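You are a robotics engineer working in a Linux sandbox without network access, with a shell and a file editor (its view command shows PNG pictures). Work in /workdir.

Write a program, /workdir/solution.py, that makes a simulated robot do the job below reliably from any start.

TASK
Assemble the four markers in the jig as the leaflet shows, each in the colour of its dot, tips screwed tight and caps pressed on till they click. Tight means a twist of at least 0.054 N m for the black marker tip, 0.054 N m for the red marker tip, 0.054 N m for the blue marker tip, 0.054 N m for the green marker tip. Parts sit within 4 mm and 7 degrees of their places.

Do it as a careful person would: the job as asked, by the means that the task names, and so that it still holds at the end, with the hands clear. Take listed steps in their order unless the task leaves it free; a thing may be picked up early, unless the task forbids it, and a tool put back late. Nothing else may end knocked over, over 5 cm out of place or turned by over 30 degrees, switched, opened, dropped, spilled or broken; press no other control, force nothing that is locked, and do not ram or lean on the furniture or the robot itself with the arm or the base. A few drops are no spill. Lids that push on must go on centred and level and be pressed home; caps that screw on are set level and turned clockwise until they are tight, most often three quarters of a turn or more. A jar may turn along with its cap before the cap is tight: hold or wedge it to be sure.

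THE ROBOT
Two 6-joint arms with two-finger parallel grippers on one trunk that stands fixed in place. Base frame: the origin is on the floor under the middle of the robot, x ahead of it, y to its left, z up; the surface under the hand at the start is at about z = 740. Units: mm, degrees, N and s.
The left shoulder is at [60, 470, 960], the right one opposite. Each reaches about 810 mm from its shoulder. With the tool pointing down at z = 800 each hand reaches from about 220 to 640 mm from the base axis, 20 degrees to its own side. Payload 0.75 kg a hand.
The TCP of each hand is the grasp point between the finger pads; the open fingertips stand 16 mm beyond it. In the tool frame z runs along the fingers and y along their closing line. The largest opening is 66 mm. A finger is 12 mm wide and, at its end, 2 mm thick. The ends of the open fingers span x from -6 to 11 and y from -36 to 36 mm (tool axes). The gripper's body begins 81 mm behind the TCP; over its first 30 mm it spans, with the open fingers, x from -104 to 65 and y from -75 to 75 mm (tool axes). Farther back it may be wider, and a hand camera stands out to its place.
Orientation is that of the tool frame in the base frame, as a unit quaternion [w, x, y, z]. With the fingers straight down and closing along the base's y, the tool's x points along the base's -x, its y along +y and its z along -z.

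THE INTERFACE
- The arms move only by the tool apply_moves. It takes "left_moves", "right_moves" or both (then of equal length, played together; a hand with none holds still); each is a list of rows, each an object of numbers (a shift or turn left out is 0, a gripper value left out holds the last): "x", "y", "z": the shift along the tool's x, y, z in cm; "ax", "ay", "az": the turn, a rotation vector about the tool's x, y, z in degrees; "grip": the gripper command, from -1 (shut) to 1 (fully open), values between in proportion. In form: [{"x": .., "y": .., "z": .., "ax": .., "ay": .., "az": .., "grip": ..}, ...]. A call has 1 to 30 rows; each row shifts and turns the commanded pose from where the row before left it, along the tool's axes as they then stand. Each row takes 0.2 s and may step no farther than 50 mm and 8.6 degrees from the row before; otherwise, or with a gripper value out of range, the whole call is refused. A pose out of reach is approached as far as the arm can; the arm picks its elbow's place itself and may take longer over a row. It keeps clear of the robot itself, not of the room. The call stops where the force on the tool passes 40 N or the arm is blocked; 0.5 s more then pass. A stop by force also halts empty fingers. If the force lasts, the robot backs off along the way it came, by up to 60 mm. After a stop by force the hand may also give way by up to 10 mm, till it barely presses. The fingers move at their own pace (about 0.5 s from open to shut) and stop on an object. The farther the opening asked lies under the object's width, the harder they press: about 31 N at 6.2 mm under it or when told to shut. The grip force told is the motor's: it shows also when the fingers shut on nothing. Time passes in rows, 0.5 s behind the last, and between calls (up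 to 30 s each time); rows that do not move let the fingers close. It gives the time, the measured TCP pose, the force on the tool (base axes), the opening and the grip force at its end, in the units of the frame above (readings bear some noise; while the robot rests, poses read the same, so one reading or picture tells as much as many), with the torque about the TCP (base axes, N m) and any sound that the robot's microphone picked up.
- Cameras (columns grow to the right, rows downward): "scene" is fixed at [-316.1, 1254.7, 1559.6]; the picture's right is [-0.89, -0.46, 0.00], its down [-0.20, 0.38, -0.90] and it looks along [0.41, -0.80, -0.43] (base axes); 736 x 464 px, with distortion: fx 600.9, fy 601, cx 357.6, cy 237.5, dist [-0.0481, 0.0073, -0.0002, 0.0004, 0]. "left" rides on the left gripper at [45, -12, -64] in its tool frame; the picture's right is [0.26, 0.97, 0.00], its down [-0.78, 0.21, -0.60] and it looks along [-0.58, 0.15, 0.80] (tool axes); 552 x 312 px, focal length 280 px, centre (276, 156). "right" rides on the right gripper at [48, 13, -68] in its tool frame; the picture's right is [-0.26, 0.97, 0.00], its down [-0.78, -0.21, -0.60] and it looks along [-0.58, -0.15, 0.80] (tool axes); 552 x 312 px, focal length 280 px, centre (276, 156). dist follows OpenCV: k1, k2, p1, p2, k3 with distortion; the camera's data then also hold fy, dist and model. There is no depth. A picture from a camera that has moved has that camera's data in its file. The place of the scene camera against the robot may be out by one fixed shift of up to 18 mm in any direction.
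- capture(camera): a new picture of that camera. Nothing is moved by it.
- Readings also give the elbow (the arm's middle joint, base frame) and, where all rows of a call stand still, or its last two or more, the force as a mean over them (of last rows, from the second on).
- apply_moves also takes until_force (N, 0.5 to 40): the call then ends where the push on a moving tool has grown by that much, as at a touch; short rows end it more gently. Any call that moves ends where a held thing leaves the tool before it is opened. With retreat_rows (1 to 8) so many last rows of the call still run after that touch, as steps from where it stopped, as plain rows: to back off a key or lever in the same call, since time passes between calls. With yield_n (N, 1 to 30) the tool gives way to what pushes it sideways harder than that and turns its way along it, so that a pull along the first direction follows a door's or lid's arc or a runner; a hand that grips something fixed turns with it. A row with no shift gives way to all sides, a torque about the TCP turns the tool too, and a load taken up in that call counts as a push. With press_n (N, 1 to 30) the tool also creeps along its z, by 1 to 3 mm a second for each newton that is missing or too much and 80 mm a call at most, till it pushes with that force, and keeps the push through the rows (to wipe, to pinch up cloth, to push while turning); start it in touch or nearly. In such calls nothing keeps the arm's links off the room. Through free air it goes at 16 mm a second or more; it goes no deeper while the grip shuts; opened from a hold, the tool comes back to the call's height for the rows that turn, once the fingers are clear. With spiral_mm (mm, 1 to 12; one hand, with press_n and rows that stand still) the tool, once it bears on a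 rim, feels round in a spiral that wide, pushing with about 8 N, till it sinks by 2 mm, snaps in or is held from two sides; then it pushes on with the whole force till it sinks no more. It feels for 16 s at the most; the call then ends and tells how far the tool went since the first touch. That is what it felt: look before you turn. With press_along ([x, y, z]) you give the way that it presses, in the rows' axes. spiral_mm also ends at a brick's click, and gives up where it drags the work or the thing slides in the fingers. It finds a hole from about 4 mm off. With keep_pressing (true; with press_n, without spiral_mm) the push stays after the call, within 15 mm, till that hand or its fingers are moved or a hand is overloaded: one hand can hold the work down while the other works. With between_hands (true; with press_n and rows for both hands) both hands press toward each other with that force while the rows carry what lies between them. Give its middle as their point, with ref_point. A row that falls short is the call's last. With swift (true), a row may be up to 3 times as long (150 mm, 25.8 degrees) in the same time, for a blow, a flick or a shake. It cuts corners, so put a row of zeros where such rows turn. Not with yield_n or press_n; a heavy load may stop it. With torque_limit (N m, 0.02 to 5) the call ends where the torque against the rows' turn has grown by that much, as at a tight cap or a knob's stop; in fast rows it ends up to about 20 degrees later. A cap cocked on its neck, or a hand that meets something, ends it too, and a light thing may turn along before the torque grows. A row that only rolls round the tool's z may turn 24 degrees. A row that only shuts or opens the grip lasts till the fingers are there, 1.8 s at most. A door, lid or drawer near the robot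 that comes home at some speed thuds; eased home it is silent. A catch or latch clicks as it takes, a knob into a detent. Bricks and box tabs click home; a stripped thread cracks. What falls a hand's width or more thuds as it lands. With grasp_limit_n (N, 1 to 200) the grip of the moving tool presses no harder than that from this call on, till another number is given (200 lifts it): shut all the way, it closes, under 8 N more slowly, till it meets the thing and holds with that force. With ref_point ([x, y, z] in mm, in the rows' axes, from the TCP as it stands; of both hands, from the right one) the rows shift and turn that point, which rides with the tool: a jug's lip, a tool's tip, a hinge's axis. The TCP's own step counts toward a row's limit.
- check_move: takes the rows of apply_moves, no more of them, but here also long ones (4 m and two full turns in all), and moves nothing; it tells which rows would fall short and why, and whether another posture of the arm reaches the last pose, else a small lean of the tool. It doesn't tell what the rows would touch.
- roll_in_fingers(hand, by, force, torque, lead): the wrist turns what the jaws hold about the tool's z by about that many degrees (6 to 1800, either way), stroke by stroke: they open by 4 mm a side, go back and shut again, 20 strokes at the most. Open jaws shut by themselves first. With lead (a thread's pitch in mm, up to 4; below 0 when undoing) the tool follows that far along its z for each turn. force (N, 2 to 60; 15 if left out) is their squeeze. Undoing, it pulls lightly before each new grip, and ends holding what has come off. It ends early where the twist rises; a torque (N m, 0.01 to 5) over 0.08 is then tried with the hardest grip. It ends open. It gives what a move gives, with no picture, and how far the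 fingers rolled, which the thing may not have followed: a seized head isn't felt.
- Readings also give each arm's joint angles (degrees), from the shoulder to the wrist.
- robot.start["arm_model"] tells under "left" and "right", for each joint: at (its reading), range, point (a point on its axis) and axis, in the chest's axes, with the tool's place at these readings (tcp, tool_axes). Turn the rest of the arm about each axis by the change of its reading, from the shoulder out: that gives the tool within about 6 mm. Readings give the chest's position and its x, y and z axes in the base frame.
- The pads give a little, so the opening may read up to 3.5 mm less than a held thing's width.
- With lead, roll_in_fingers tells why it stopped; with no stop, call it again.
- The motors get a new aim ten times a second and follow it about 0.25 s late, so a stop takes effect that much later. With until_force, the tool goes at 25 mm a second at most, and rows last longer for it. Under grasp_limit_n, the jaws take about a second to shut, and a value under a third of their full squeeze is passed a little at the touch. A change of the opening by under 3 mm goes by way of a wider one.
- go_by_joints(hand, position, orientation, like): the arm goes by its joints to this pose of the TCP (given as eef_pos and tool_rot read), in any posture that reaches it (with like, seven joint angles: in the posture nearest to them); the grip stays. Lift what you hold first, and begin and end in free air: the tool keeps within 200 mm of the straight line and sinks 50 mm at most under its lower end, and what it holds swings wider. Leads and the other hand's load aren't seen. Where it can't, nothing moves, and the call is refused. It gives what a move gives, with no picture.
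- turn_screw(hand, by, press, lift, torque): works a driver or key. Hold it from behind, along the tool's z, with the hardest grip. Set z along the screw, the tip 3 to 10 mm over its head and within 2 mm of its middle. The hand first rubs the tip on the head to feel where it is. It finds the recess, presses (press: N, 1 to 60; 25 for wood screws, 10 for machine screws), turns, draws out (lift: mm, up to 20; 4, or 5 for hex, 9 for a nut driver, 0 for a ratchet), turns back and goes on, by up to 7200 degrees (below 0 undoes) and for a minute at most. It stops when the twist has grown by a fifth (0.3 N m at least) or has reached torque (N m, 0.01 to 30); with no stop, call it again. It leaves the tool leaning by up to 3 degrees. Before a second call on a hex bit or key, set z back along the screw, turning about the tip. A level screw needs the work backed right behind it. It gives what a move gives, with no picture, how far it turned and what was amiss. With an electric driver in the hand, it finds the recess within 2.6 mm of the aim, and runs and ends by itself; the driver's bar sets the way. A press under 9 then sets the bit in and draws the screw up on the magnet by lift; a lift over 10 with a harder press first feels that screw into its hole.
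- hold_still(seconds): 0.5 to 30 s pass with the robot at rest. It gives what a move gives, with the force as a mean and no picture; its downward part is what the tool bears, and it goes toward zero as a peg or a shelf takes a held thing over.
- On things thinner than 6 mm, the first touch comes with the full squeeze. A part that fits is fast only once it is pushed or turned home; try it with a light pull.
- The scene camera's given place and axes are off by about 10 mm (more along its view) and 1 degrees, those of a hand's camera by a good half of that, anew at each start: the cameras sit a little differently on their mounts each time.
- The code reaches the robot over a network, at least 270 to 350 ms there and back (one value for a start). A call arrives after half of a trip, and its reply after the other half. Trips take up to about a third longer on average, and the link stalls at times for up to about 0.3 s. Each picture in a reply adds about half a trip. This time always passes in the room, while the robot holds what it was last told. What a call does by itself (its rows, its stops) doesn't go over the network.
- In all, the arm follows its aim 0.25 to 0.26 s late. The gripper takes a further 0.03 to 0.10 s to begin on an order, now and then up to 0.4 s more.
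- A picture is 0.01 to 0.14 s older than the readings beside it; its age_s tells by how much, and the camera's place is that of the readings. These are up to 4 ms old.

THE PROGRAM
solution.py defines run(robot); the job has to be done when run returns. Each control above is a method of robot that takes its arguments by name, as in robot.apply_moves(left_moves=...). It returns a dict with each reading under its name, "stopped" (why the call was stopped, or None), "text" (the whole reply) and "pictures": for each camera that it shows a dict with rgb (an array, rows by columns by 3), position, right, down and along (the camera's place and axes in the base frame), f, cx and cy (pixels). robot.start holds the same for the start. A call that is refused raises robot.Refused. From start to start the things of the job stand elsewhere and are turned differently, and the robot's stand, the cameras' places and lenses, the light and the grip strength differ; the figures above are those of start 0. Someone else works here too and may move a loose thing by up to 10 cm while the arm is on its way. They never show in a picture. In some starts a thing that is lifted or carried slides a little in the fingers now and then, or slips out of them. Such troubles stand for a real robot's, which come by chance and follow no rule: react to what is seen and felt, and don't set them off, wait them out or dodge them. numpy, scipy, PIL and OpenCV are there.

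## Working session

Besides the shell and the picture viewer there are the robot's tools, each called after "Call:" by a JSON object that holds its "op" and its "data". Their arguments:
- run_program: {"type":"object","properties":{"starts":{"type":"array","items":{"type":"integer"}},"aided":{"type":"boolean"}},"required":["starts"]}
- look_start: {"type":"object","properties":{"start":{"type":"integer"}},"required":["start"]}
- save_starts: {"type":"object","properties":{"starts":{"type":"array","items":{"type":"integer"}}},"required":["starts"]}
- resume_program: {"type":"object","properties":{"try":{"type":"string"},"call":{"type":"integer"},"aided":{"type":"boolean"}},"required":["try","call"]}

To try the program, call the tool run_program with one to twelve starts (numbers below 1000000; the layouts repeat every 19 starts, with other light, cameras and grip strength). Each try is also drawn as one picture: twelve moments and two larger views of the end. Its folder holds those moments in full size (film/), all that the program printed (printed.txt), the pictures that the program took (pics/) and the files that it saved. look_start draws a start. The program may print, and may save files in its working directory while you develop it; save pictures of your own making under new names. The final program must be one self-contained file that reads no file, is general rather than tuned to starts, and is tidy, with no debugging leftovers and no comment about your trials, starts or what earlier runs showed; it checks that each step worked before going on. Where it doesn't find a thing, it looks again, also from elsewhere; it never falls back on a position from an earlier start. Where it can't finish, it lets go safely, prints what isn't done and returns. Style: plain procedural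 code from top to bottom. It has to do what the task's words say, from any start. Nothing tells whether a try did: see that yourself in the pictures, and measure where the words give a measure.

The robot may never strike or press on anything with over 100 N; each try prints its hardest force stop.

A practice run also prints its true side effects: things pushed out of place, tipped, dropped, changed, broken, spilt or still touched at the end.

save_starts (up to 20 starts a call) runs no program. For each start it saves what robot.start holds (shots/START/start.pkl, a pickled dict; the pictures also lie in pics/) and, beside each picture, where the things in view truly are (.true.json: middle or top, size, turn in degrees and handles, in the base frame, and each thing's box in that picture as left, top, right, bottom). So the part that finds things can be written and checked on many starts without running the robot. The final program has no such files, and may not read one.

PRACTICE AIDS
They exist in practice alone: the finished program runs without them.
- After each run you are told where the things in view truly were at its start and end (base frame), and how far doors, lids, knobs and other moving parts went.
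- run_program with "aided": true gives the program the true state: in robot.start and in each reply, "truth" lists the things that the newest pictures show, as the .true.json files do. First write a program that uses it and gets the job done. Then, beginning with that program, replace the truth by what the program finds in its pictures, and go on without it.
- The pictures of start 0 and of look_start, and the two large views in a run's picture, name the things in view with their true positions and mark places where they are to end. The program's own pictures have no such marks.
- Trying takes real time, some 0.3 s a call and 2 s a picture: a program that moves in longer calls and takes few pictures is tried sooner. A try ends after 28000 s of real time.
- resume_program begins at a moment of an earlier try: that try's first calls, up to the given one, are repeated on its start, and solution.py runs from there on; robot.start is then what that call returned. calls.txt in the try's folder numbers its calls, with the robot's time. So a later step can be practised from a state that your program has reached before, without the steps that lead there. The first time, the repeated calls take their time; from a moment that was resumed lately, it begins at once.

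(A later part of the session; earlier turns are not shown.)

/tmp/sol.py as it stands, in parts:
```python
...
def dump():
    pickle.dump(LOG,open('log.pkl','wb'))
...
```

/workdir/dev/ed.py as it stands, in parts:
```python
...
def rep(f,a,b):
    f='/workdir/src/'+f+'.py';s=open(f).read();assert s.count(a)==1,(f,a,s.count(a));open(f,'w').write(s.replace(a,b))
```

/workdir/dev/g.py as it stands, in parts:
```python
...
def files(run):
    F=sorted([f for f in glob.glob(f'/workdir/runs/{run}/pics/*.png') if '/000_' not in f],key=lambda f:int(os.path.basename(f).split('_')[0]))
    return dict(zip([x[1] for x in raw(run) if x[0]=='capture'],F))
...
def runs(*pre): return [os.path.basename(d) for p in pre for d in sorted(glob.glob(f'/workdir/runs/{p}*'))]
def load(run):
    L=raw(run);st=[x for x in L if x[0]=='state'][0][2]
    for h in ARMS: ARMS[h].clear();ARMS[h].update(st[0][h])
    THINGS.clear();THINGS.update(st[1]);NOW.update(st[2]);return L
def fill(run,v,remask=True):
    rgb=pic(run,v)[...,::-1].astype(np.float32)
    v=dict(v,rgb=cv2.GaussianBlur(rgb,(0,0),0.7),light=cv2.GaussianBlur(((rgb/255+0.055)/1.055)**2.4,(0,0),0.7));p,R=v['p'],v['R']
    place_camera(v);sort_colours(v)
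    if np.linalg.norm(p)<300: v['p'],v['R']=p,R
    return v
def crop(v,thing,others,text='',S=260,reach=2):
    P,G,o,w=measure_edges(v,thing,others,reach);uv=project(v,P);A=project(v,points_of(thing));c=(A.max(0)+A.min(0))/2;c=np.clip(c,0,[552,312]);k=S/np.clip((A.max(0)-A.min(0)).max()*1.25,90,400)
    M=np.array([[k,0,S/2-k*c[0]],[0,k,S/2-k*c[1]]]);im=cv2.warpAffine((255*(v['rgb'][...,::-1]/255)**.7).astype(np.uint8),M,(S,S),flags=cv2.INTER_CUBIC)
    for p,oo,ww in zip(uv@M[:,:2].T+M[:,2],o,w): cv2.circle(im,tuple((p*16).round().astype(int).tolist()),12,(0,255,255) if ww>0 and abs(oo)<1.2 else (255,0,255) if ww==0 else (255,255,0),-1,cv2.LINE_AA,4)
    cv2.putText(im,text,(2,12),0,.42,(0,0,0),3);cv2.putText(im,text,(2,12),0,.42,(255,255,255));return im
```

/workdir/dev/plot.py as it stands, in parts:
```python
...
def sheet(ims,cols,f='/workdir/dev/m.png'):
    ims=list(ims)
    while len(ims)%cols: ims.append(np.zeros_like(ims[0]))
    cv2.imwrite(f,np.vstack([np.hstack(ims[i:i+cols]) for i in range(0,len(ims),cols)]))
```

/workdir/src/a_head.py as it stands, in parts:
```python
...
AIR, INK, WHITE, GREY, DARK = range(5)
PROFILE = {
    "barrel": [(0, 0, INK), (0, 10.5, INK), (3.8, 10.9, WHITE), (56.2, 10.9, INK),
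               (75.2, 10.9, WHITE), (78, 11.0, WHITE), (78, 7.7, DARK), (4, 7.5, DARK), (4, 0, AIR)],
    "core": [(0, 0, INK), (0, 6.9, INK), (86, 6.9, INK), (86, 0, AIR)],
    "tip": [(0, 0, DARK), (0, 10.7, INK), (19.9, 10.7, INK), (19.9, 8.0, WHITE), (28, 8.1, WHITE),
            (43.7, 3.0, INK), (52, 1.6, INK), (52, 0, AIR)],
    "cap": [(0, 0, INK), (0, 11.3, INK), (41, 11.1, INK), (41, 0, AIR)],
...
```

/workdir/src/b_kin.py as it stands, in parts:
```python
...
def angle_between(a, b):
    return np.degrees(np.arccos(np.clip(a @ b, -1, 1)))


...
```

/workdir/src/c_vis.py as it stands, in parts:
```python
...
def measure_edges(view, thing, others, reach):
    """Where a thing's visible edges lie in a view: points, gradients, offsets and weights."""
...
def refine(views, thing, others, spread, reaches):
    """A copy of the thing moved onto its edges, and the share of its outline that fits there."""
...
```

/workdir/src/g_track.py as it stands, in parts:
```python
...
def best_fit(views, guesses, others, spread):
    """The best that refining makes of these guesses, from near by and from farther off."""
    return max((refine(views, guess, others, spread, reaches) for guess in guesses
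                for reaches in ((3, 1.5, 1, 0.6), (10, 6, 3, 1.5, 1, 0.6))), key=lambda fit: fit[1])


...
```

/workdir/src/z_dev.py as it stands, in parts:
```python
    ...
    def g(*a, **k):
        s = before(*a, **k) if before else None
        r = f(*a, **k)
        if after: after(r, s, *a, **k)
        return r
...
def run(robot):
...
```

```bash
cd /workdir && grep -vE "settle True|sight .* True|held .* True|stroke True .-0.0|plan_strokes|screw |ADVANCE" runs/021_start28/out.txt | awk '$1>=490' | cut -c1-190 | head -90; cat dev/e1.py
```

```text
 501 1004.4   stroke True [-1.8 1.9 -14.9] twist 0.0752 F [-4.9 -12.7 15.2] off [-10.2 5.1 -8.1] w 19.6 33.2
 511 1024.7   stroke True [-1.8 1.9 -14.9] twist 0.0933 F [-4.3 -10.9 14.4] off [-10.7 6.0 -8.4] w 19.6 33.1
 514 1032.7  plan_move red-tip -> (right <h15 t0> <h60 t0> red-tip)
 520 1045.4   settle False 2 [-1.6 -0.1 -7.4]
 521 1047.8  pick right red-tip <h15 t0> -> False
 521 1047.8  plan_move red-tip -> (right <h15 t0> <h60 t0> red-tip)
 530 1062.7  pick right red-tip <h15 t0> -> True
 530 1062.7  set_down right red-tip <h60 t0> red-tip
 534 1073.8   touch [0.0 0.2 2.0] F [-0.6 -2.3 -0.2]
 536 1077.5  plan_move red-tip -> (left <h-60 t5> <h-45 t5> red-tip)
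 545 1099.3  pick left red-tip <h-60 t5> -> True
 545 1099.3  insert left red-tip <h-45 t5>
 552 1112.3   touch [0.6 -0.0 -1.6] F [-7.0 6.6 -2.3]
 552 1112.3  enter left red-tip <h-45 t5> -> True
 553 1113.9   touch [0.9 -0.3 1.2] F [-1.7 2.2 -0.8]
 585 1180.9 !! stopped in row 14 (left hand): the held thing left the tool; the commanded pose is now the measured one {}
 586 1186.1   stroke False [1.3 1.6 -11.5] twist 0.136 F [10.2 -9.0 -1.5] off [11.3 -0.3 -3.1] w 0 25.6
 598 1209.3 !! stopped in row 14 (left hand): the held thing left the tool; the commanded pose is now the measured one {}
 599 1214.0   stroke False [1.3 1.5 -11.3] twist 0.0625 F [-0.8 0.3 -3.2] off [7.6 2.7 -6.8] w 0 25.2
 603 1225.0   sight red-tip False q0.39 [494.4 96.9 834.9] d [0.0 0.0 0.0] T [491, 108] z834 y20 t0 rel 894/930 barrel y-29 z756
 612 1247.7  inspect red-tip [494.4 96.9 834.9] -> True mid [489.6 104.6 862.5] axis [0.0 0.0 1.0] False T [491, 108] z834 y20 t0
 612 1247.7  find_again red-tip -> True
 612 1247.7  plan_move red-tip -> (left <h-60 t5> <h-45 t5> red-tip)
 621 1265.4  pick left red-tip <h-60 t5> -> True
 621 1265.4  insert left red-tip <h-45 t5>
 623 1268.2   sight red-barrel False q0.13 [498.1 93.9 757.1] d [0.0 0.0 0.0] T [491, 65] z800 y-14 t1 
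 623 1268.2  look_around
 642 1311.3  enter left red-tip <h-45 t5> -> False
 644 1316.7   sight red-barrel False q0.26 [488.4 104.9 756.1] d [0.0 0.0 0.0] T [471, 78] z789 y-14 t1 
 644 1316.7  look_around
 663 1359.7  enter left red-tip <h-45 t5> -> False
 665 1364.9   sight red-barrel False q0.25 [488.3 104.8 756.1] d [0.0 0.0 0.0] T [471, 77] z789 y-14 t3 
 665 1364.9  look_around
 684 1408.1  enter left red-tip <h-45 t5> -> False
 686 1413.4   sight red-barrel False q0.22 [488.3 104.9 756.1] d [0.0 0.0 0.0] T [471, 75] z790 y-15 t3 
 686 1413.4  look_around
 705 1456.5  enter left red-tip <h-45 t5> -> False
 705 1456.5  put_aside left
 705 1456.5  set_down left red-tip <h-60 t8> red-tip
 708 1462.6 !! stopped in row 6 (left hand): the force on the tool passed its limit at 41 N (the readings are from after the stop); the commanded pose is now the measured one {}
 708 1465.2   settle False 1 [14.7 -26.7 60.7]
 709 1471.6   touch [14.1 -27.7 58.4] F [1.0 -2.0 15.6]
 711 1475.4  plan_move red-tip -> (left <h-60 t0> <h-45 t0> red-tip)
 714 1480.3   sight red-tip False q0.27 [320.2 -24.9 740.0] d [0.0 0.0 0.0] T [351, -66] z771 y19 t64 
 715 1483.2  pick left red-tip <h-60 t0> -> False
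 723 1507.1  inspect red-tip [320.2 -24.9 740.0] -> True mid [324.3 -25.0 773.0] axis [-0.4 0.9 -0.3] False T [351, -66] z771 y19 t64
 723 1507.1  find_again red-tip -> True
 723 1507.1  plan_move black-tip -> (right <h15 t5> <h60 t5> black-tip)
 733 1528.3  pick right black-tip <h15 t5> -> True
 733 1528.3  set_down right black-tip <h60 t5> black-tip
 737 1539.5   touch [-0.4 0.1 3.1] F [-5.0 -11.1 0.4]
 739 1543.3  plan_move black-tip -> (left <h-60 t0> <h-30 t0> black-tip)
 753 1573.1  pick left black-tip <h-60 t0> -> True
 753 1573.1  insert left black-tip <h-30 t0>
 759 1584.7   touch [-0.2 0.3 0.4] F [6.0 -3.7 0.1]
 759 1584.7  enter left black-tip <h-30 t0> -> True
 760 1586.4   touch [-0.2 0.1 1.3] F [5.0 -2.4 3.0]
 792 1653.4 !! stopped in row 14 (left hand): the held thing left the tool; the commanded pose is now the measured one {}
 793 1658.2   stroke False [1.1 1.6 -11.2] twist -0.0166 F [1.1 -1.2 -1.5] off [4.1 -0.2 -7.1] w 0 24.9
 797 1669.8   sight black-tip False q0.38 [485.3 180.3 834.4] d [0.0 0.0 0.0] T [479, 190] z834 y-132 t0 rel 901/930 barrel y-86 z756
 806 1694.2  inspect black-tip [485.3 180.3 834.4] -> True mid [477.7 186.2 861.9] axis [0.0 0.0 1.0] False T [479, 190] z834 y-132 t0
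 806 1694.2  find_again black-tip -> True
 806 1694.2  plan_move black-tip -> (left <h-30 t0> <h-30 t0> black-tip)
 814 1710.2  pick left black-tip <h-30 t0> -> True
 814 1710.2  insert left black-tip <h-30 t0>
 816 1712.9   sight black-barrel False q0.24 [487.8 180.0 756.4] d [0.0 0.0 0.0] T [490, 153] z789 y-86 t0 
 816 1712.9  look_around
 835 1755.5  enter left black-tip <h-30 t0> -> False
 837 1760.4   sight black-barrel False q0.29 [477.7 186.4 756.4] d [0.0 0.0 0.0] T [480, 160] z790 y-87 t0 
 837 1760.4  look_around
 856 1802.6  enter left black-tip <h-30 t0> -> False
 858 1807.5   sight black-barrel False q0.32 [477.8 186.4 756.4] d [0.0 0.0 0.0] T [479, 159] z789 y-87 t0 
 858 1807.5  look_around
 877 1850.4  enter left black-tip <h-30 t0> -> False
 879 1855.3   sight black-barrel False q0.25 [477.5 186.4 756.4] d [0.0 0.0 0.0] T [479, 159] z790 y-87 t1 
 879 1855.3  look_around
 898 1897.5  enter left black-tip <h-30 t0> -> False
 898 1897.5  put_aside left
 898 1897.5  set_down left black-tip <h-60 t1> black-tip
 901 1903.2 !! stopped in row 5 (left hand): the force on the tool passed its limit at 40 N (the readings are from after the stop); the commanded pose is now the measured one {'heard': 'thud
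 901 1905.6   settle False 1 [14.3 -23.1 55.1]
 902 1911.7   touch [8.3 -11.5 24.4] F [-1.6 0.1 -1.4]
 904 1915.5  plan_move black-tip -> (left <h-60 t0> <h-30 t0> black-tip)
 907 1920.4   sight black-tip False q0.00 [313.7 52.8 740.0] d [0.0 0.0 0.0] T [408, -64] z740 y22 t90 
 908 1923.5  pick left black-tip <h-60 t0> -> False
 923 1968.8  inspect black-tip [313.7 52.8 740.0] -> True mid [405.8 -66.9 751.9] axis [0.4 -0.9 -0.0] False T [408, -64] z740 y22 t90
 923 1968.8  find_again black-tip -> True
 923 1968.8  plan_move black-tip -> (right <h-67 t37> <h-0 t55> black-tip)
 932 1990.5  pick right black-tip <h-67 t37> -> True
 932 1990.5  set_down right black-tip <h-0 t55> black-tip


def run(robot):
    wake(robot)
    hand = "left"
    park("right")
    p, R = np.array([500., 150, 870]), tool_axes(-30, 0)
    travel(hand, p, R)
    q = joints_for(hand, p, R)
    def note(tag, aim):
        LOG.append((tag, DEV['n'], aim.copy(), joints(hand), NOW['reading']['left_joint angles'], NOW['reading']['clock']))
    a = aim_for(hand, q, 0, 0)
    for i in range(12):
        command(hand, [a + 1, a + 2, a + 3, a + 3, a + 2, a + 1, a + .5, a, a, a]); note('A', a)
    for i in range(10):
        command(hand, [a]); note('B', a)
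    for i in range(12):
        command(hand, [a - 1, a - 2, a - 3, a - 3, a - 2, a - 1, a - .5, a, a, a]); note('C', a)
    f = np.array([0.3, 1.5, 0.7, 0.4, 0.5, 0.3])
    for i in range(12):
        command(hand, [a + f * s for s in (2, 2, -1.6, -1.6, 1.3, 1.3, -1, -1, .8, .8, -.6, -.6, .4, .4, -.2, -.2, 0)]); note('D', a)
    for k, tag in enumerate('XYZ'):
        for i in list(range(1, 21)) + [10, 0]:
            b = aim_for(hand, joints_for(hand, p + 0.5 * i * np.eye(3)[k], R), 0, 0)
            command(hand, [b]); note(tag, b)
```

```bash
cd /workdir && cat dev/g.py; echo ------; cat dev/u5.py; echo ------; cat dev/u6.py; echo -----; cat dev/t8.py; echo -----; cat dev/s.py; cat dev/ed.py; ls dev
```

```text
exec(open('/workdir/dev/h.py').read())
import os,functools
@functools.cache
def raw(run): return pickle.load(open(f'/workdir/runs/{run}/log.pkl','rb'))
@functools.cache
def files(run):
    F=sorted([f for f in glob.glob(f'/workdir/runs/{run}/pics/*.png') if '/000_' not in f],key=lambda f:int(os.path.basename(f).split('_')[0]))
    return dict(zip([x[1] for x in raw(run) if x[0]=='capture'],F))
def pic(run,v): return cv2.imread(files(run)[v['n']])
def runs(*pre): return [os.path.basename(d) for p in pre for d in sorted(glob.glob(f'/workdir/runs/{p}*'))]
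def load(run):
    L=raw(run);st=[x for x in L if x[0]=='state'][0][2]
    for h in ARMS: ARMS[h].clear();ARMS[h].update(st[0][h])
    THINGS.clear();THINGS.update(st[1]);NOW.update(st[2]);return L
def fill(run,v,remask=True):
    rgb=pic(run,v)[...,::-1].astype(np.float32)
    v=dict(v,rgb=cv2.GaussianBlur(rgb,(0,0),0.7),light=cv2.GaussianBlur(((rgb/255+0.055)/1.055)**2.4,(0,0),0.7));p,R=v['p'],v['R']
    place_camera(v);sort_colours(v)
    if np.linalg.norm(p)<300: v['p'],v['R']=p,R
    return v
def crop(v,thing,others,text='',S=260,reach=2):
    P,G,o,w=measure_edges(v,thing,others,reach);uv=project(v,P);A=project(v,points_of(thing));c=(A.max(0)+A.min(0))/2;c=np.clip(c,0,[552,312]);k=S/np.clip((A.max(0)-A.min(0)).max()*1.25,90,400)
    M=np.array([[k,0,S/2-k*c[0]],[0,k,S/2-k*c[1]]]);im=cv2.warpAffine((255*(v['rgb'][...,::-1]/255)**.7).astype(np.uint8),M,(S,S),flags=cv2.INTER_CUBIC)
    for p,oo,ww in zip(uv@M[:,:2].T+M[:,2],o,w): cv2.circle(im,tuple((p*16).round().astype(int).tolist()),12,(0,255,255) if ww>0 and abs(oo)<1.2 else (255,0,255) if ww==0 else (255,255,0),-1,cv2.LINE_AA,4)
    cv2.putText(im,text,(2,12),0,.42,(0,0,0),3);cv2.putText(im,text,(2,12),0,.42,(255,255,255));return im
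------
exec(open('/workdir/dev/g.py').read())
# redo the fits of a batch with the present code
C=[]
for run in runs(*sys.argv[1].split(',')):
    L=load(run)
    for x in L:
        if x[0]=='refine' and x[2][-1]['n'] in files(run) and eval(sys.argv[2] if len(sys.argv)>2 else '1'):
            v=fill(run,x[2][-1]);t,q=refine([v],x[3],x[4],x[5],*x[6])
            io=ink_overlap([v],t,x[4]) if t['kind']!='jig' else 1
            C.append((run,x,t,q,io,np.linalg.norm(t['o']-x[7][0]['o']),np.linalg.norm(v['p'])<300))
pickle.dump(C,open('/tmp/C.pkl','wb'))
------
exec(open('/workdir/dev/g.py').read())
C=pickle.load(open('/tmp/C.pkl','rb'))
if len(sys.argv)<2:
    for k in PARTS+('jig',):
        for name,sel in (('held',lambda c:c[6]),('fitted',lambda c:not c[6] and c[2].get('fitted')),('loose',lambda c:not c[6] and not c[2].get('fitted'))):
            A=np.array([c[3:6] for c in C if c[2]['kind']==k and sel(c)])
            if len(A): print(k,name,len(A),'q',np.percentile(A[:,0],[0,3,10,50]),'ink',np.percentile(A[:,1],[0,3,10,50]),'moved',np.percentile(A[:,2],[50,90,100]))
else:
    C.sort(key=lambda c:eval(sys.argv[1]));ims=[]
    for run,x,t,q,io,d,held in C[:24]:
        load(run);v=fill(run,x[2][-1]);ims.append(crop(v,t,x[4],f"{run[9:]}/{x[1]} {t['kind']} q{q:.2f} i{io:.2f} d{d:.1f}"))
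    sheet(ims,6)
-----
exec(open('/workdir/dev/g.py').read())
# the worst fits of a batch
import os
C=[]
for d in sorted(glob.glob(f'/workdir/runs/{sys.argv[1]}*')):
    run=os.path.basename(d);L=load(run)
    C+=[(x[7][1],run,x) for x in L if x[0]=='refine' and eval(sys.argv[2] if len(sys.argv)>2 else '1')]
C.sort(key=lambda c:c[0]);ims=[]
for q,run,x in [c for c in C[:80] if pic(c[1],c[2][2][-1]) is not None][:24]:
    load(run);v=fill(run,x[2][-1]);ims.append(crop(v,x[7][0],x[4],f"{run[9:]}/{x[1]} {x[3]['kind']} {q:.2f}"))
sheet(ims,6)
-----
# compact summary of a batch
import sys,glob,re,os,numpy as np
for d in sorted(sum([glob.glob(f'/workdir/runs/{p}*') for p in sys.argv[1].split(',')],[])):
    if not os.path.exists(d+'/out.txt'): print(d,open(d+'/printed.txt').read()[-300:]);continue
    L=open(d+'/out.txt').read().splitlines();rel={};q=[]
    for l in L:
        m=re.search(r'sight (\w+)-tip.* rel (-?\d+)/',l)
        if m: rel[m[1]]=m[2]
        m=re.search(r'(sight|held) (\S+) True q([\d.]+)',l)
        if m: q.append((float(m[3]),m[1]+' '+m[2]+'@'+l.split()[0]))
    S=[int(m[1]) for l in L if (m:=re.search(r'settle True (\d+)',l))]
    n=lambda s:sum(s in l for l in L);last=[l for l in L if re.match(r' *\d+ +\d+\.\d ',l)][-1].split()[:2]
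    print(os.path.basename(d),'calls/t',*last,L[-1],'adv',n('ADVANCE'),'snaps',n('-> True') and sum(' press ' in l and 'True' in l for l in L),'rel',*rel.values(),'misses',n('touch')-n(' set_down')-2*sum(' enter' in l and 'True' in l for l in L),f'settle {np.mean(S):.1f}','minq',*sorted(q)[0],open(d+'/printed.txt').read().strip()[-150:])
    def big(l):
        m=re.search(r' d \[(.*?)\]',l);return m and np.abs(np.array(m[1].split(),float)).max()>(4 if 'held' in l else 5)
    odd=[l for l in L if (' False' in l and 'inspect' not in l) or 'inspect' in l or ('!!' in l and 'snap' not in l) or 'put_aside' in l or 'missed' in l or 'Error' in l or 'DROP' in l or big(l)]
    for l in odd[:int(sys.argv[2]) if len(sys.argv)>2 else 6]: print('     ',re.sub(' +',' ',l)[:170])
def sub(f,a,b,new):
    f='/workdir/src/'+f+'.py';s=open(f).read();i=s.index(a);j=s.index(b,i+1) if b else len(s);open(f,'w').write(s[:i]+new+s[j:])
def rep(f,a,b):
    f='/workdir/src/'+f+'.py';s=open(f).read();assert s.count(a)==1,(f,a,s.count(a));open(f,'w').write(s.replace(a,b))
all1.sh
an1.py
an10.py
an11.py
an12.py
an13.py
an14.py
an2.py
an3.py
an4.py
an5.py
an6.py
an7.py
an8.py
an9.py
build.sh
cal.py
col.pkl
e1.py
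ed.py
fake.py
fakeall.sh
fing.pkl
g.py
h.py
lastcmd.py
lay2.py
lay3.py
layouts.py
lib0.py
lib1.py
m.png
m2.png
mk.sh
mont.py
plot.py
put.py
s.py
shape.pkl
t1.py
t2.py
t3.py
t4.py
t5.py
t6.py
t7.py
t8.py
t9.py
truth.pkl
u1.py
u2.py
u3.py
u4.py
u5.py
u6.py
u7.py
vis0.py
```

```bash
cd /workdir && awk '$1>=200 && $1<=262' runs/021_start10/out.txt | cut -c1-180; grep -h "  held" runs/021_*/out.txt | awk '{for(i=1;i<=NF;i++) if($i=="dpitch") {v=$(i+1); if (v>3||v<-3) print}}' | cut -c1-170
```

```text
 200  440.8   sight blue-core True q0.68 [555.4 -27.9 760.7] d [-0.2 -0.6 -0.0] T [558, -28] z760 y-138 t0 
 200  440.8 ADVANCE red-core
 200  440.8  plan_move red-core -> (left <h-45 t25> <h-45 t25> red-core)
 204  453.0   sight red-core True q0.91 [494.0 142.6 746.0] d [-0.8 1.0 -0.0] T [496, 142] z746 y-90 t0 
 205  455.2   settle True 1 [0.7 0.3 1.1]
 206  457.6   settle True 1 [0.6 0.4 0.6]
 207  457.6   sight red-core True q0.89 [494.0 142.8 746.2] d [0.0 0.2 0.3] T [496, 142] z746 y-90 t0 
 207  457.6   settle True 0 [0.6 0.2 0.4]
 209  461.9  pick left red-core <h-45 t25> -> True
 209  461.9  insert left red-core <h-45 t25>
 211  466.0   held red-core True q0.88 [30.1 -0.2 76.1] d [-2.7 -0.2 -0.5] dpitch 2.9 mid [413.2 -38.6 902.0] T [417, -39] z858 y-90 t1
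 211  466.0   sight red-barrel True q0.91 [481.4 -39.1 756.2] d [-0.2 -0.2 -0.3] T [485, -40] z756 y124 t0 
 213  469.7   held red-core True q0.87 [28.4 -0.0 76.9] d [-1.7 0.2 0.7] dpitch 1.4 mid [463.6 -17.5 883.5] T [466, -17] z839 y-90 t9
 215  474.6   settle False 2 [-22.0 27.2 -9.7]
 217  477.0   held red-core True q0.85 [28.1 0.3 77.3] d [-0.3 0.4 0.5] dpitch -0.2 mid [459.8 -14.5 880.5] T [462, -14] z836 y-90 t10
 219  481.3   settle False 2 [-23.2 26.6 -16.4]
 221  483.6   held red-core True q0.85 [27.6 0.6 77.7] d [-0.5 0.3 0.4] dpitch 0.2 mid [461.8 -15.7 883.2] T [464, -14] z838 y-90 t10
 223  488.1   settle False 2 [-20.3 25.1 5.7]
 224  490.1  enter left red-core <h-45 t25> -> False
 226  492.6   held red-core True q0.89 [28.5 0.4 76.9] d [0.9 -0.2 -0.8] dpitch -0.3 mid [421.7 -37.3 897.4] T [425, -37] z853 y-90 t5
 226  492.6   sight red-barrel True q0.88 [481.5 -39.6 756.0] d [0.1 -0.5 -0.2] T [485, -40] z756 y124 t0 
 228  495.9   held red-core True q0.79 [28.4 0.6 77.5] d [-0.1 0.1 0.6] dpitch -0.5 mid [459.4 -14.6 872.0] T [462, -14] z828 y-90 t11
 230  500.5   settle False 2 [-20.6 25.7 -12.7]
 232  503.1   held red-core True q0.88 [28.1 0.7 77.6] d [-0.2 0.1 0.1] dpitch 0.2 mid [462.1 -15.7 878.6] T [464, -15] z838 y-90 t10
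 234  508.1   settle False 2 [-21.7 26.5 -14.9]
 236  510.5   held red-core True q0.89 [28.1 0.8 77.7] d [-0.0 0.1 0.1] dpitch -0.1 mid [462.4 -16.7 883.8] T [464, -16] z839 y-90 t10
 238  515.1   settle False 2 [-21.1 24.9 -8.3]
 239  517.5  enter left red-core <h-45 t25> -> False
 241  520.0   held red-core True q0.90 [28.8 0.6 76.9] d [0.7 -0.2 -0.8] dpitch -0.1 mid [421.5 -39.0 894.7] T [425, -39] z851 y-90 t4
 241  520.0   sight red-barrel True q0.91 [481.9 -39.4 755.8] d [0.4 0.2 -0.2] T [485, -40] z756 y124 t0 
 243  523.4   held red-core True q0.81 [27.9 0.9 77.6] d [-0.9 0.3 0.7] dpitch 0.4 mid [461.0 -16.6 881.0] T [463, -15] z835 y-90 t10
 245  527.9   settle False 2 [-22.0 27.4 -10.4]
 247  530.2   held red-core True q0.88 [28.3 0.9 77.5] d [0.4 -0.0 -0.1] dpitch -0.4 mid [460.0 -14.5 889.7] T [462, -14] z846 y-90 t10
 249  534.9   settle False 2 [-21.1 25.4 -9.0]
 251  537.2   held red-core True q0.81 [28.6 0.7 77.3] d [0.3 -0.1 -0.2] dpitch -0.1 mid [462.7 -16.5 888.5] T [465, -16] z844 y-90 t9
 253  541.5   settle False 2 [-21.7 25.8 -11.3]
 254  543.7  enter left red-core <h-45 t25> -> False
 256  546.2   held red-core True q0.90 [28.9 0.7 76.9] d [0.4 -0.1 -0.4] dpitch -0.0 mid [422.4 -38.6 895.1] T [425, -38] z851 y-90 t4
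 256  546.2   sight red-barrel True q0.90 [482.1 -39.3 755.7] d [0.2 0.1 -0.1] T [485, -40] z756 y124 t0 
 258  549.6   held red-core True q0.86 [28.6 0.7 77.2] d [-0.3 0.1 0.4] dpitch 0.0 mid [462.5 -16.4 889.6] T [465, -16] z845 y-90 t9
 260  553.8   settle False 2 [-21.8 25.9 -8.5]
 262  556.2   held red-core True q0.81 [28.9 0.7 77.2] d [0.3 0.0 -0.1] dpitch -0.3 mid [462.6 -17.2 899.7] T [465, -17] z855 y-90 t8
 427  851.7   held green-tip True q0.63 [5.1 0.1 22.1] d [0.1 0.1 -1.7] dpitch 7.6 mid [494.1 -57.6 888.4] T [498, -51] z861 y86 t1
 431  858.2   held green-tip True q0.65 [4.8 0.0 22.9] d [-0.3 -0.0 0.8] dpitch -4.7 mid [479.1 -73.1 886.4] T [479, -70] z855 y86 t13
 707 1462.6   held red-tip True q0.68 [5.4 -0.2 16.9] d [2.1 -0.0 -10.8] dpitch -13.1 mid [313.3 -10.8 844.4] T [315, -8] z817 y15 t5
 900 1903.2   held black-tip True q0.56 [5.4 -0.1 16.5] d [2.8 0.0 -11.6] dpitch -14.6 mid [316.2 47.8 844.2] T [317, 50] z817 y-164 t7
 935 1998.3   held black-tip True q0.70 [9.2 0.1 15.9] d [-3.3 0.1 -3.3] dpitch -5.2 mid [359.5 75.1 844.7] T [361, 79] z818 y85 t2
 461  970.2   held black-tip True q0.57 [1.7 0.2 19.2] d [1.2 0.2 -3.5] dpitch 10.9 mid [432.8 95.7 895.1] T [440, 93] z866 y105 t1
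 463  973.1   held black-tip True q0.62 [0.8 0.4 23.0] d [-0.9 0.3 3.9] dpitch -10.8 mid [450.0 118.6 879.5] T [453, 119] z852 y104 t12
 763 1561.0   held black-cap True q0.84 [9.9 0.1 37.5] d [-1.8 0.1 -0.6] dpitch 3.3 mid [534.0 61.4 926.9] T [533, 58] z906 y86 t1
 263  525.3   held red-tip True q0.61 [2.5 -0.1 22.8] d [-1.2 -0.1 -1.3] dpitch 24.2 mid [417.9 12.6 919.2] T [418, 17] z894 y86 t0
 265  528.8   held red-tip True q0.67 [3.3 -0.2 23.9] d [0.8 -0.1 1.2] dpitch -24.3 mid [397.4 -68.1 873.9] T [389, -71] z844 y90 t31
```

```bash
cd /workdir && cat dev/h.py | head -30; cat > dev/v1.py <<'E'
exec(open('/workdir/dev/g.py').read())
ims=[]
for a in sys.argv[1:]:
    r,n=a.split('@');run=runs(r)[0] if not os.path.exists(f'/workdir/runs/{r}') else r;L=load(run)
    for x in L:
        if x[0]=='fit' and x[1]==int(n):
            v=fill(run,x[2][-1]);ims.append(crop(v,x[7][0],x[4],f"{run[9:]}/{x[1]} {x[3]['kind']} {x[7][1]:.2f}",S=360))
sheet(ims,4)
E
rm -f dev/m.png; python3 dev/v1.py 021_start31@263 021_start10@461 021_start28@427
```

```text
import sys,glob,pickle,time,types
sys.path.insert(0,'/workdir/dev')
for f in sorted(glob.glob('/workdir/src/[a-x]_*.py')): exec(compile(open(f).read(),f,'exec'))
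from plot import panel,sheet
np.set_printoptions(suppress=True,linewidth=220,precision=2)
def load_survey(run):
    L=pickle.load(open(f'/workdir/runs/{run}/log.pkl','rb'));wake(types.SimpleNamespace(start=L[0][1]));V=[];T={}
    for t,r in L:
        if isinstance(r,dict):
            if 'left_eef_pos' in r: NOW['reading']=r
            if t=='cap':
                for h,p in r['pictures'].items():
                    if h!='scene': V.append(make_view(h,p))
            for th in r.get('truth',[]):
                n=th['name'].split();T.setdefault((n[-1],n[0] if len(n)>2 else None),th)
    return V,T
def draw(view,uv,k=1,good=None):
    im=cv2.resize(view['rgb'][...,::-1].clip(0,255).astype(np.uint8),None,fx=k,fy=k,interpolation=cv2.INTER_CUBIC)
    for i,p in enumerate(uv):
        if abs(p).max()<3000: cv2.circle(im,tuple(np.round(((p+.5)*k-.5)*16).astype(int).tolist()),12,(0,255,255) if good is None or good[i] else (255,0,255),-1,cv2.LINE_AA,4)
    for c in cv2.findContours((cv2.resize(view['free'],None,fx=k,fy=k)>.5).astype(np.uint8),cv2.RETR_LIST,cv2.CHAIN_APPROX_SIMPLE)[0]: cv2.polylines(im,[c],True,(255,255,0))
    return im
```

View /workdir/dev/m.png

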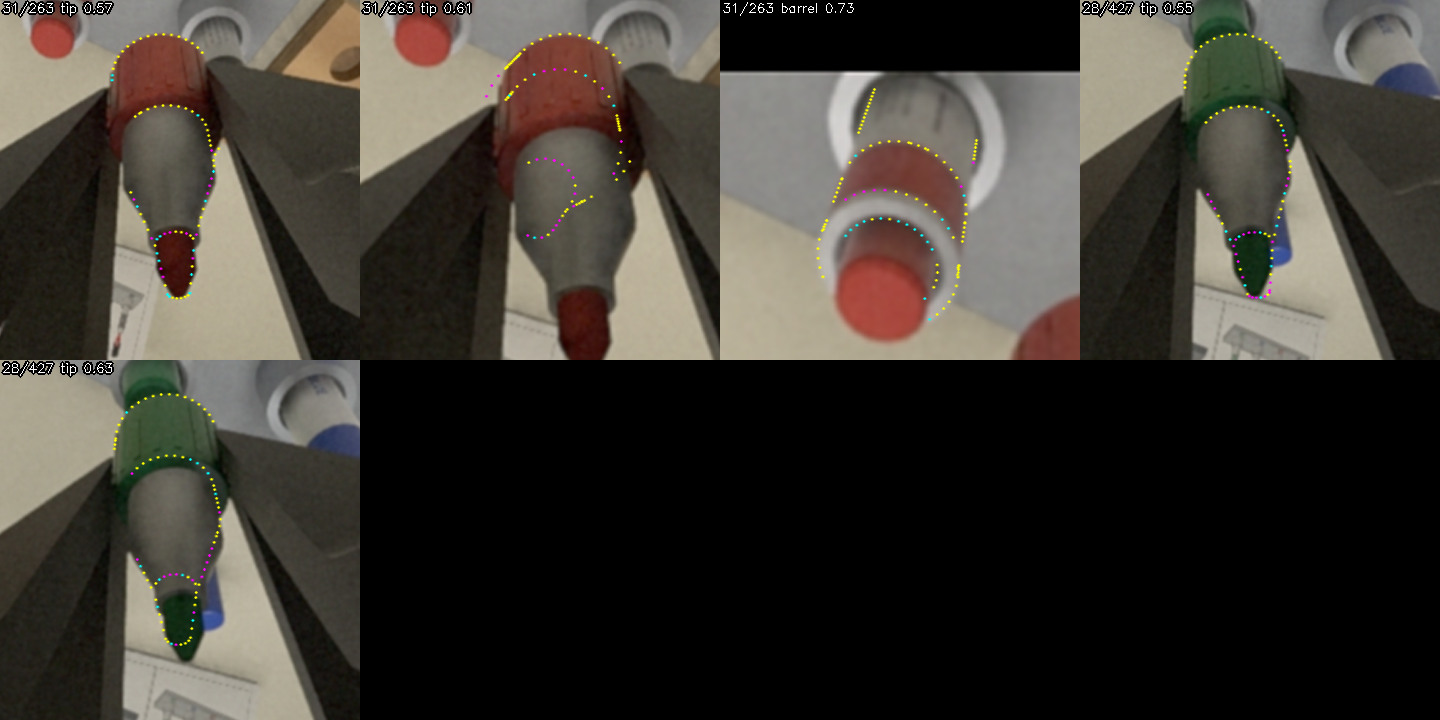

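```bash
cd /workdir && cat > dev/v2.py <<'E'
exec(open('/workdir/dev/g.py').read())
if len(sys.argv)>1: PROFILE['tip']=eval(sys.argv[1])
ims=[];Q=[]
for run in runs('021'):
    L=load(run);seen=set()
    for x in L:
        if x[0]=='fit' and x[3]['kind']=='tip' and np.linalg.norm(x[2][-1]['p'])<300 and x[3]['colour'] not in seen:
            seen.add(x[3]['colour']);v=fill(run,x[2][-1]);t,q=best_fit([v],[x[3]],x[4],x[5]);Q.append((q,*(t['o']-x[3]['o']),angle_between(t['R'][:,2],x[3]['R'][:,2])*np.sign(t['R'][0,2]-x[3]['R'][0,2])))
            ims.append(crop(v,t,x[4],f"{run[9:]}/{x[1]} {q:.2f}",S=480))
Q=np.array(Q);print(Q.mean(0),Q.std(0),Q[:,0].min())
sheet(ims[1::3][:6],3)
E
rm -f dev/m.png; python3 dev/v2.py
```

```text
[ 0.66 -0.16 -0.07 -0.16 -0.23] [0.04 0.44 0.14 0.69 0.5 ] 0.5957446808510638
```

View /workdir/dev/m.png

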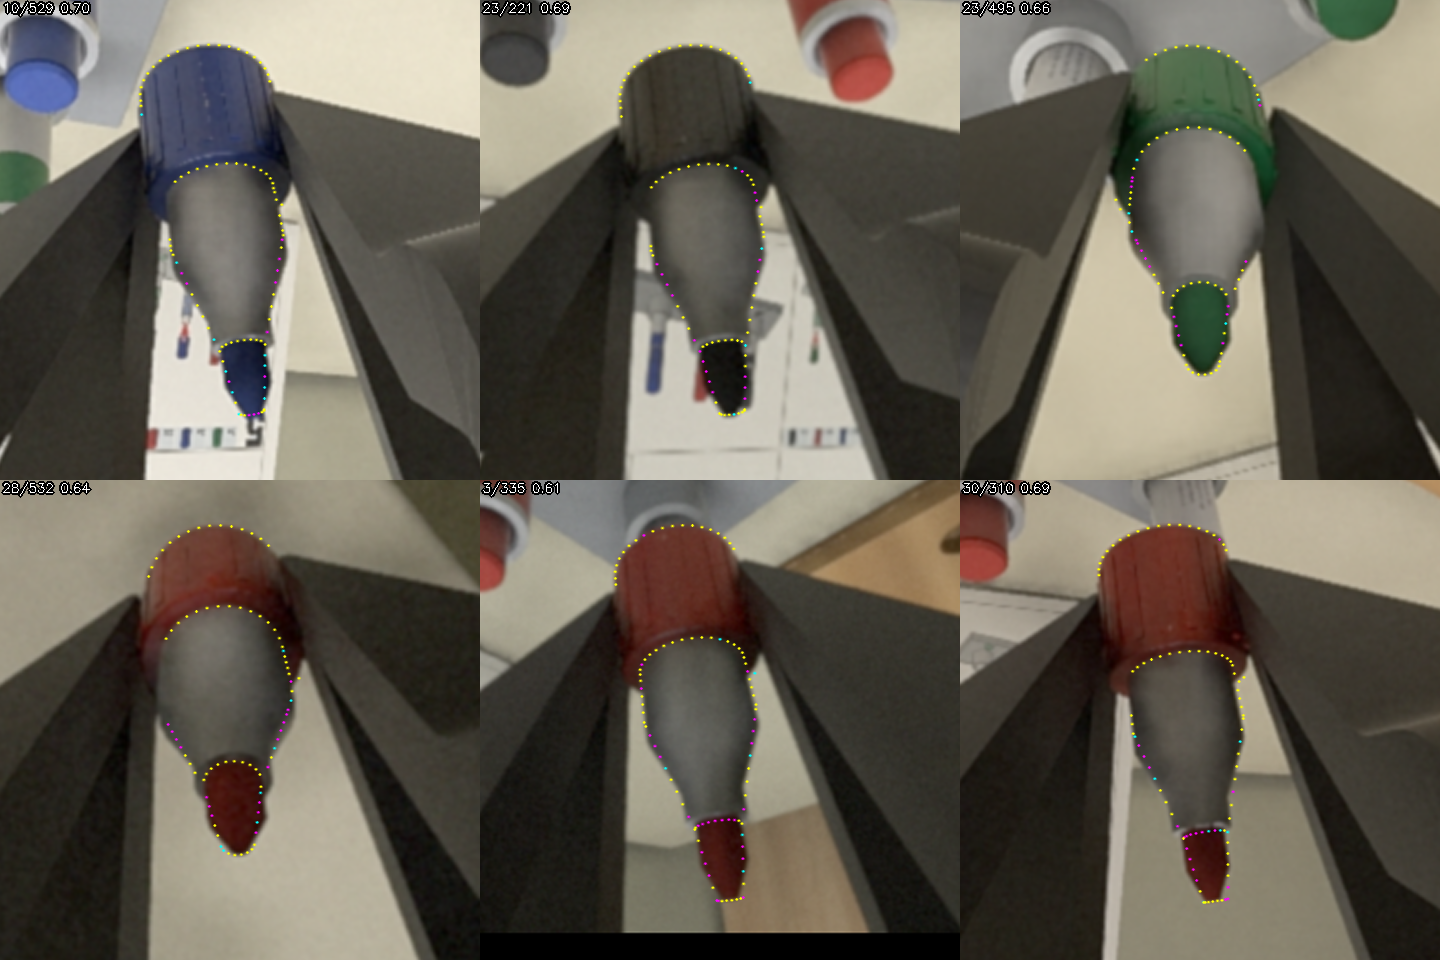

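```bash
cd /workdir && cat > dev/v3.py <<'E'
exec(open('/workdir/dev/g.py').read())
D=[]
for run in runs('021'):
    L=load(run);seen=set()
    for x in L:
        if x[0]=='fit' and x[3]['kind']=='tip' and np.linalg.norm(x[2][-1]['p'])<300 and x[3]['colour'] not in seen:
            seen.add(x[3]['colour']);D.append([fill(run,x[2][-1]),x[3],x[5]])
def prof(a): return [(0,0,DARK),(0,10.7,INK),(a[0],10.7,INK),(a[0],a[1],WHITE),(a[2],a[3],WHITE),(a[4],a[5],WHITE),(a[6],a[5],WHITE),(a[6],a[7],INK),(a[8],a[9],INK),(52,a[10],INK),(52,0,AIR)]
a=np.array([19.9,8.1,28,8.2,41,3.9,43.6,2.8,48.5,2.5,1.0])
def score(a):
    PROFILE['tip']=prof(a);s=[]
    for d in D:
        P,G,o,w=measure_edges(d[0],d[3],[],3);s.append(np.mean((w>0)*np.exp(-.5*(o/.7)**2)))
    return np.mean(s)
for it in range(4):
    PROFILE['tip']=prof(a);Q=[]
    for d in D:
        t,q=refine([d[0]],d[1],[],d[2],(3,1.5,1,.6));d[3:]=[t];Q.append(q)
    b=score(a);print(a,b,np.mean(Q),min(Q))
    for k in range(len(a)):
        for sg in (1,-1):
            while True:
                c=a.copy();c[k]+=sg*(.3 if k in(2,4,8) else .1);s=score(c)
                if s<=b+1e-3:break
                a,b=c,s
print(prof(a.round(1).tolist()))
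E
python3 dev/v3.py
```

```text
[19.9  8.1 28.   8.2 41.   3.9 43.6  2.8 48.5  2.5  1. ] 0.591498820400688 0.6770650806768814 0.5673076923076923
[19.9  8.  29.8  8.1 40.4  3.9 43.   3.  48.8  2.7  1. ] 0.7881273985463727 0.8675620022376136 0.7941176470588235
[19.8  8.  30.1  8.1 40.1  4.  43.   3.  48.5  2.8  1. ] 0.8283816786513393 0.8723312456059394 0.8095238095238095
[19.8  8.  30.4  8.1 39.8  4.  43.   3.  48.5  2.8  1. ] 0.8405943886540314 0.8704615731788934 0.8058252427184466
[(0, 0, 4), (0, 10.7, 1), (19.8, 10.7, 1), (19.8, 8.0, 2), (30.4, 8.1, 2), (39.8, 4.0, 2), (43.0, 4.0, 2), (43.0, 3.0, 1), (48.5, 2.8, 1), (52, 1.0, 1), (52, 0, 0)]
```

```bash
cd /workdir && python3 - <<'E'
exec(open('dev/ed.py').read())
rep('a_head','''(19.9, 8.0, WHITE), (28, 8.1, WHITE),
            (43.7, 3.0, INK), (52, 1.6, INK), (52, 0, AIR)],''','''(19.9, 8, WHITE), (30.2, 8.1, WHITE), (40, 4, WHITE),
            (43, 4, WHITE), (43, 3, INK), (48.5, 2.8, INK), (52, 1, INK), (52, 0, AIR)],''')
E
sed -i "s/x\[0\]=='refine'/x[0]=='fit'/" dev/t8.py; cat > dev/u5.py <<'E'
exec(open('/workdir/dev/g.py').read())
# redo the fits of a batch with the present code
C=[]
for run in runs(*sys.argv[1].split(',')):
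    L=load(run)
    for x in L:
        if x[0]=='fit' and len(x[2])==1 and x[2][-1]['n'] in files(run) and eval(sys.argv[2] if len(sys.argv)>2 else '1'):
            v=fill(run,x[2][-1]);t,q=best_fit([v],[x[3]],x[4],x[5])
            C.append((run,x,t,q,1,np.linalg.norm(t['o']-x[7][0]['o']),np.linalg.norm(v['p'])<300))
pickle.dump(C,open('/tmp/C.pkl','wb'))
E
time python3 dev/u5.py 021_start3,021_start10,021_start23 && python3 dev/u6.py; rm -f dev/m.png; python3 dev/u6.py 'c[3]'
```

```text
barrel held 54 q [0.64 0.68 0.74 0.8 ] ink [1. 1. 1. 1.] moved [0. 0. 0.]
barrel fitted 64 q [0.63 0.71 0.75 0.85] ink [1. 1. 1. 1.] moved [0. 0. 0.]
barrel loose 44 q [0.69 0.72 0.78 0.83] ink [1. 1. 1. 1.] moved [0. 0. 0.]
core held 64 q [0.7  0.79 0.81 0.88] ink [1. 1. 1. 1.] moved [0. 0. 0.]
core fitted 20 q [0.46 0.48 0.54 0.69] ink [1. 1. 1. 1.] moved [0. 0. 0.]
core loose 54 q [0.72 0.73 0.75 0.82] ink [1. 1. 1. 1.] moved [0. 0. 0.]
tip held 52 q [0.47 0.53 0.81 0.86] ink [1. 1. 1. 1.] moved [0.88 1.37 3.13]
tip fitted 261 q [0.67 0.74 0.79 0.86] ink [1. 1. 1. 1.] moved [0.45 1.04 2.18]
tip loose 46 q [0.71 0.74 0.79 0.85] ink [1. 1. 1. 1.] moved [0.54 1.05 1.23]
cap held 47 q [0.71 0.79 0.8  0.85] ink [1. 1. 1. 1.] moved [0. 0. 0.]
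cap fitted 20 q [0.83 0.83 0.84 0.9 ] ink [1. 1. 1. 1.] moved [0. 0. 0.]
cap loose 53 q [0.03 0.4  0.76 0.87] ink [1. 1. 1. 1.] moved [0. 0. 0.]
jig loose 21 q [0.79 0.82 0.86 0.91] ink [1. 1. 1. 1.] moved [0. 0. 0.]
real	0m42.785s
user	0m41.907s
sys	0m0.663s
```

View /workdir/dev/m.png

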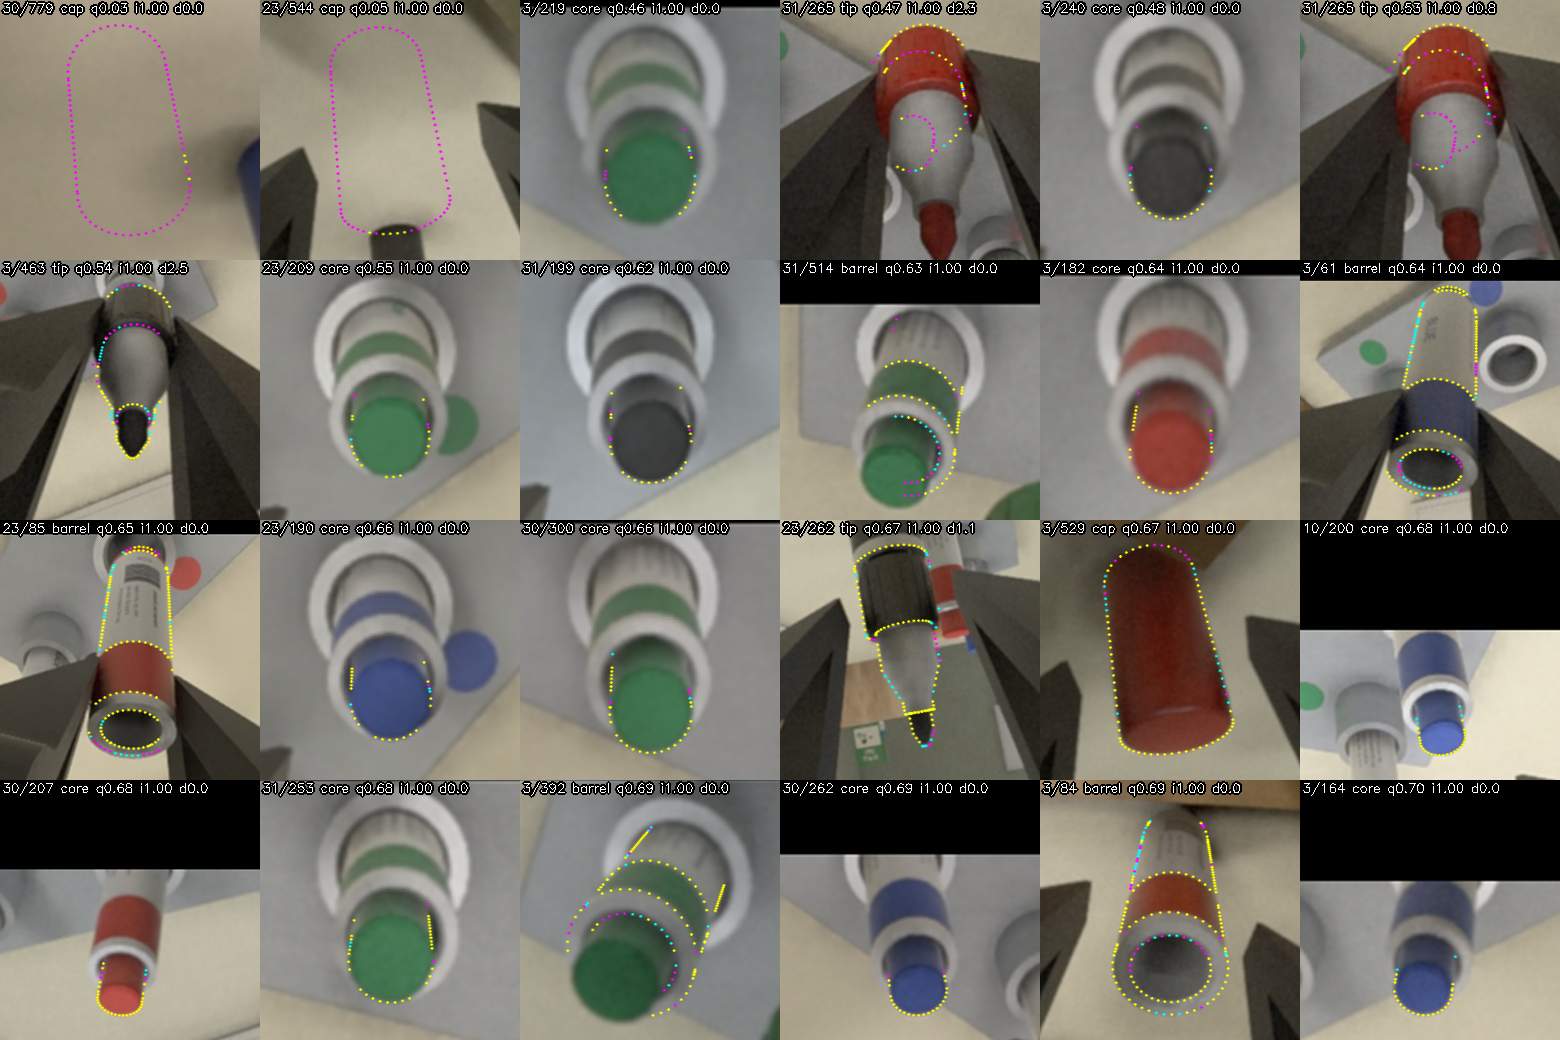

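```bash
cd /workdir && cat > dev/v4.py <<'E'
exec(open('/workdir/dev/g.py').read())
kind=sys.argv[1]
D=[]
for run in runs('021'):
    L=load(run);seen=set()
    for x in L:
        key=x[0]=='fit' and (x[3]['colour'],np.linalg.norm(x[2][-1]['p'])<300)
        if key and x[3]['kind']==kind and len(x[2])==1 and x[7][1]>.6 and key not in seen:
            seen.add(key);D.append([fill(run,x[2][-1]),x[7][0],x[5],None,x[4]])
prof,a={'barrel':(lambda a:[(0,0,INK),(0,a[0],INK),(a[1],a[2],WHITE),(a[3],a[2],INK),(a[4],a[2],WHITE),(78,a[5],WHITE),(78,a[6],DARK),(4,a[6],DARK),(4,0,AIR)],[10.5,3.8,10.9,56.2,75.2,11,8.4]),
 'cap':(lambda a:[(0,0,INK),(0,a[0],INK),(a[1],a[2],INK),(a[4],a[3],INK),(a[4],0,AIR)],[11.3,39.5,11.1,10.5,41]),
 'core':(lambda a:[(0,0,INK),(0,a[0],INK),(a[1],a[0],INK),(a[1],0,AIR)],[6.9,86])}[kind]
a=np.array(a,float)
def score(a):
    PROFILE[kind]=prof(a);s=[]
    for d in D:
        P,G,o,w=measure_edges(d[0],d[3],d[4],3);s.append(np.mean((w>0)*np.exp(-.5*(o/.7)**2)))
    return np.mean(s)
for it in range(4):
    PROFILE[kind]=prof(a);Q=[]
    for d in D:
        t,q=refine([d[0]],d[1],d[4],d[2],(3,1.5,1,.6));d[3]=t;Q.append(q)
    b=score(a);print(a,b,np.mean(Q),min(Q))
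    if it==3:break
    for k in range(len(a)):
        for sg in (1,-1):
            while True:
                c=a.copy();c[k]+=sg*.1*(1+(c[k]>20));s=score(c)
                if s<=b+1e-3:break
                a,b=c,s
print(prof(a.round(1).tolist()))
E
python3 dev/v4.py barrel > /tmp/b.txt & (python3 dev/v4.py cap; python3 dev/v4.py core); wait; cat /tmp/b.txt
```

```text
[11.3 39.5 11.1 10.5 41. ] 0.8771264004043053 0.8696416283123267 0.7457627118644068
[11.3 39.7 11.2 10.5 41. ] 0.8915682555795841 0.8698962741303693 0.7575757575757576
[11.3 39.7 11.2 10.5 41. ] 0.8915682555795841 0.8698962741303693 0.7575757575757576
[11.3 39.7 11.2 10.5 41. ] 0.8915682555795841 0.8698962741303693 0.7575757575757576
[(0, 0, 1), (0, 11.3, 1), (39.7, 11.2, 1), (41.0, 10.5, 1), (41.0, 0, 0)]
[ 6.9 86. ] 0.847844142451259 0.8518917621202883 0.7089552238805971
[ 6.9 86. ] 0.847844142451259 0.8518917621202883 0.7089552238805971
[ 6.9 86. ] 0.847844142451259 0.8518917621202883 0.7089552238805971
[ 6.9 86. ] 0.847844142451259 0.8518917621202883 0.7089552238805971
[(0, 0, 1), (0, 6.9, 1), (86.0, 6.9, 1), (86.0, 0, 0)]
[10.5  3.8 10.9 56.2 75.2 11.   8.4] 0.7491673074970834 0.8582929920019967 0.7320261437908496
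[10.6  3.8 10.9 56.2 75.  11.   8.5] 0.7663015272073871 0.8636461862999777 0.7295597484276729
[10.6  3.8 10.9 56.2 75.  11.   8.5] 0.7663015272073871 0.8636461862999777 0.7295597484276729
[10.6  3.8 10.9 56.2 75.  11.   8.5] 0.7663015272073871 0.8636461862999777 0.7295597484276729
[(0, 0, 1), (0, 10.6, 1), (3.8, 10.9, 2), (56.2, 10.9, 1), (75.0, 10.9, 2), (78, 11.0, 2), (78, 8.5, 4), (4, 8.5, 4), (4, 0, 0)]
```

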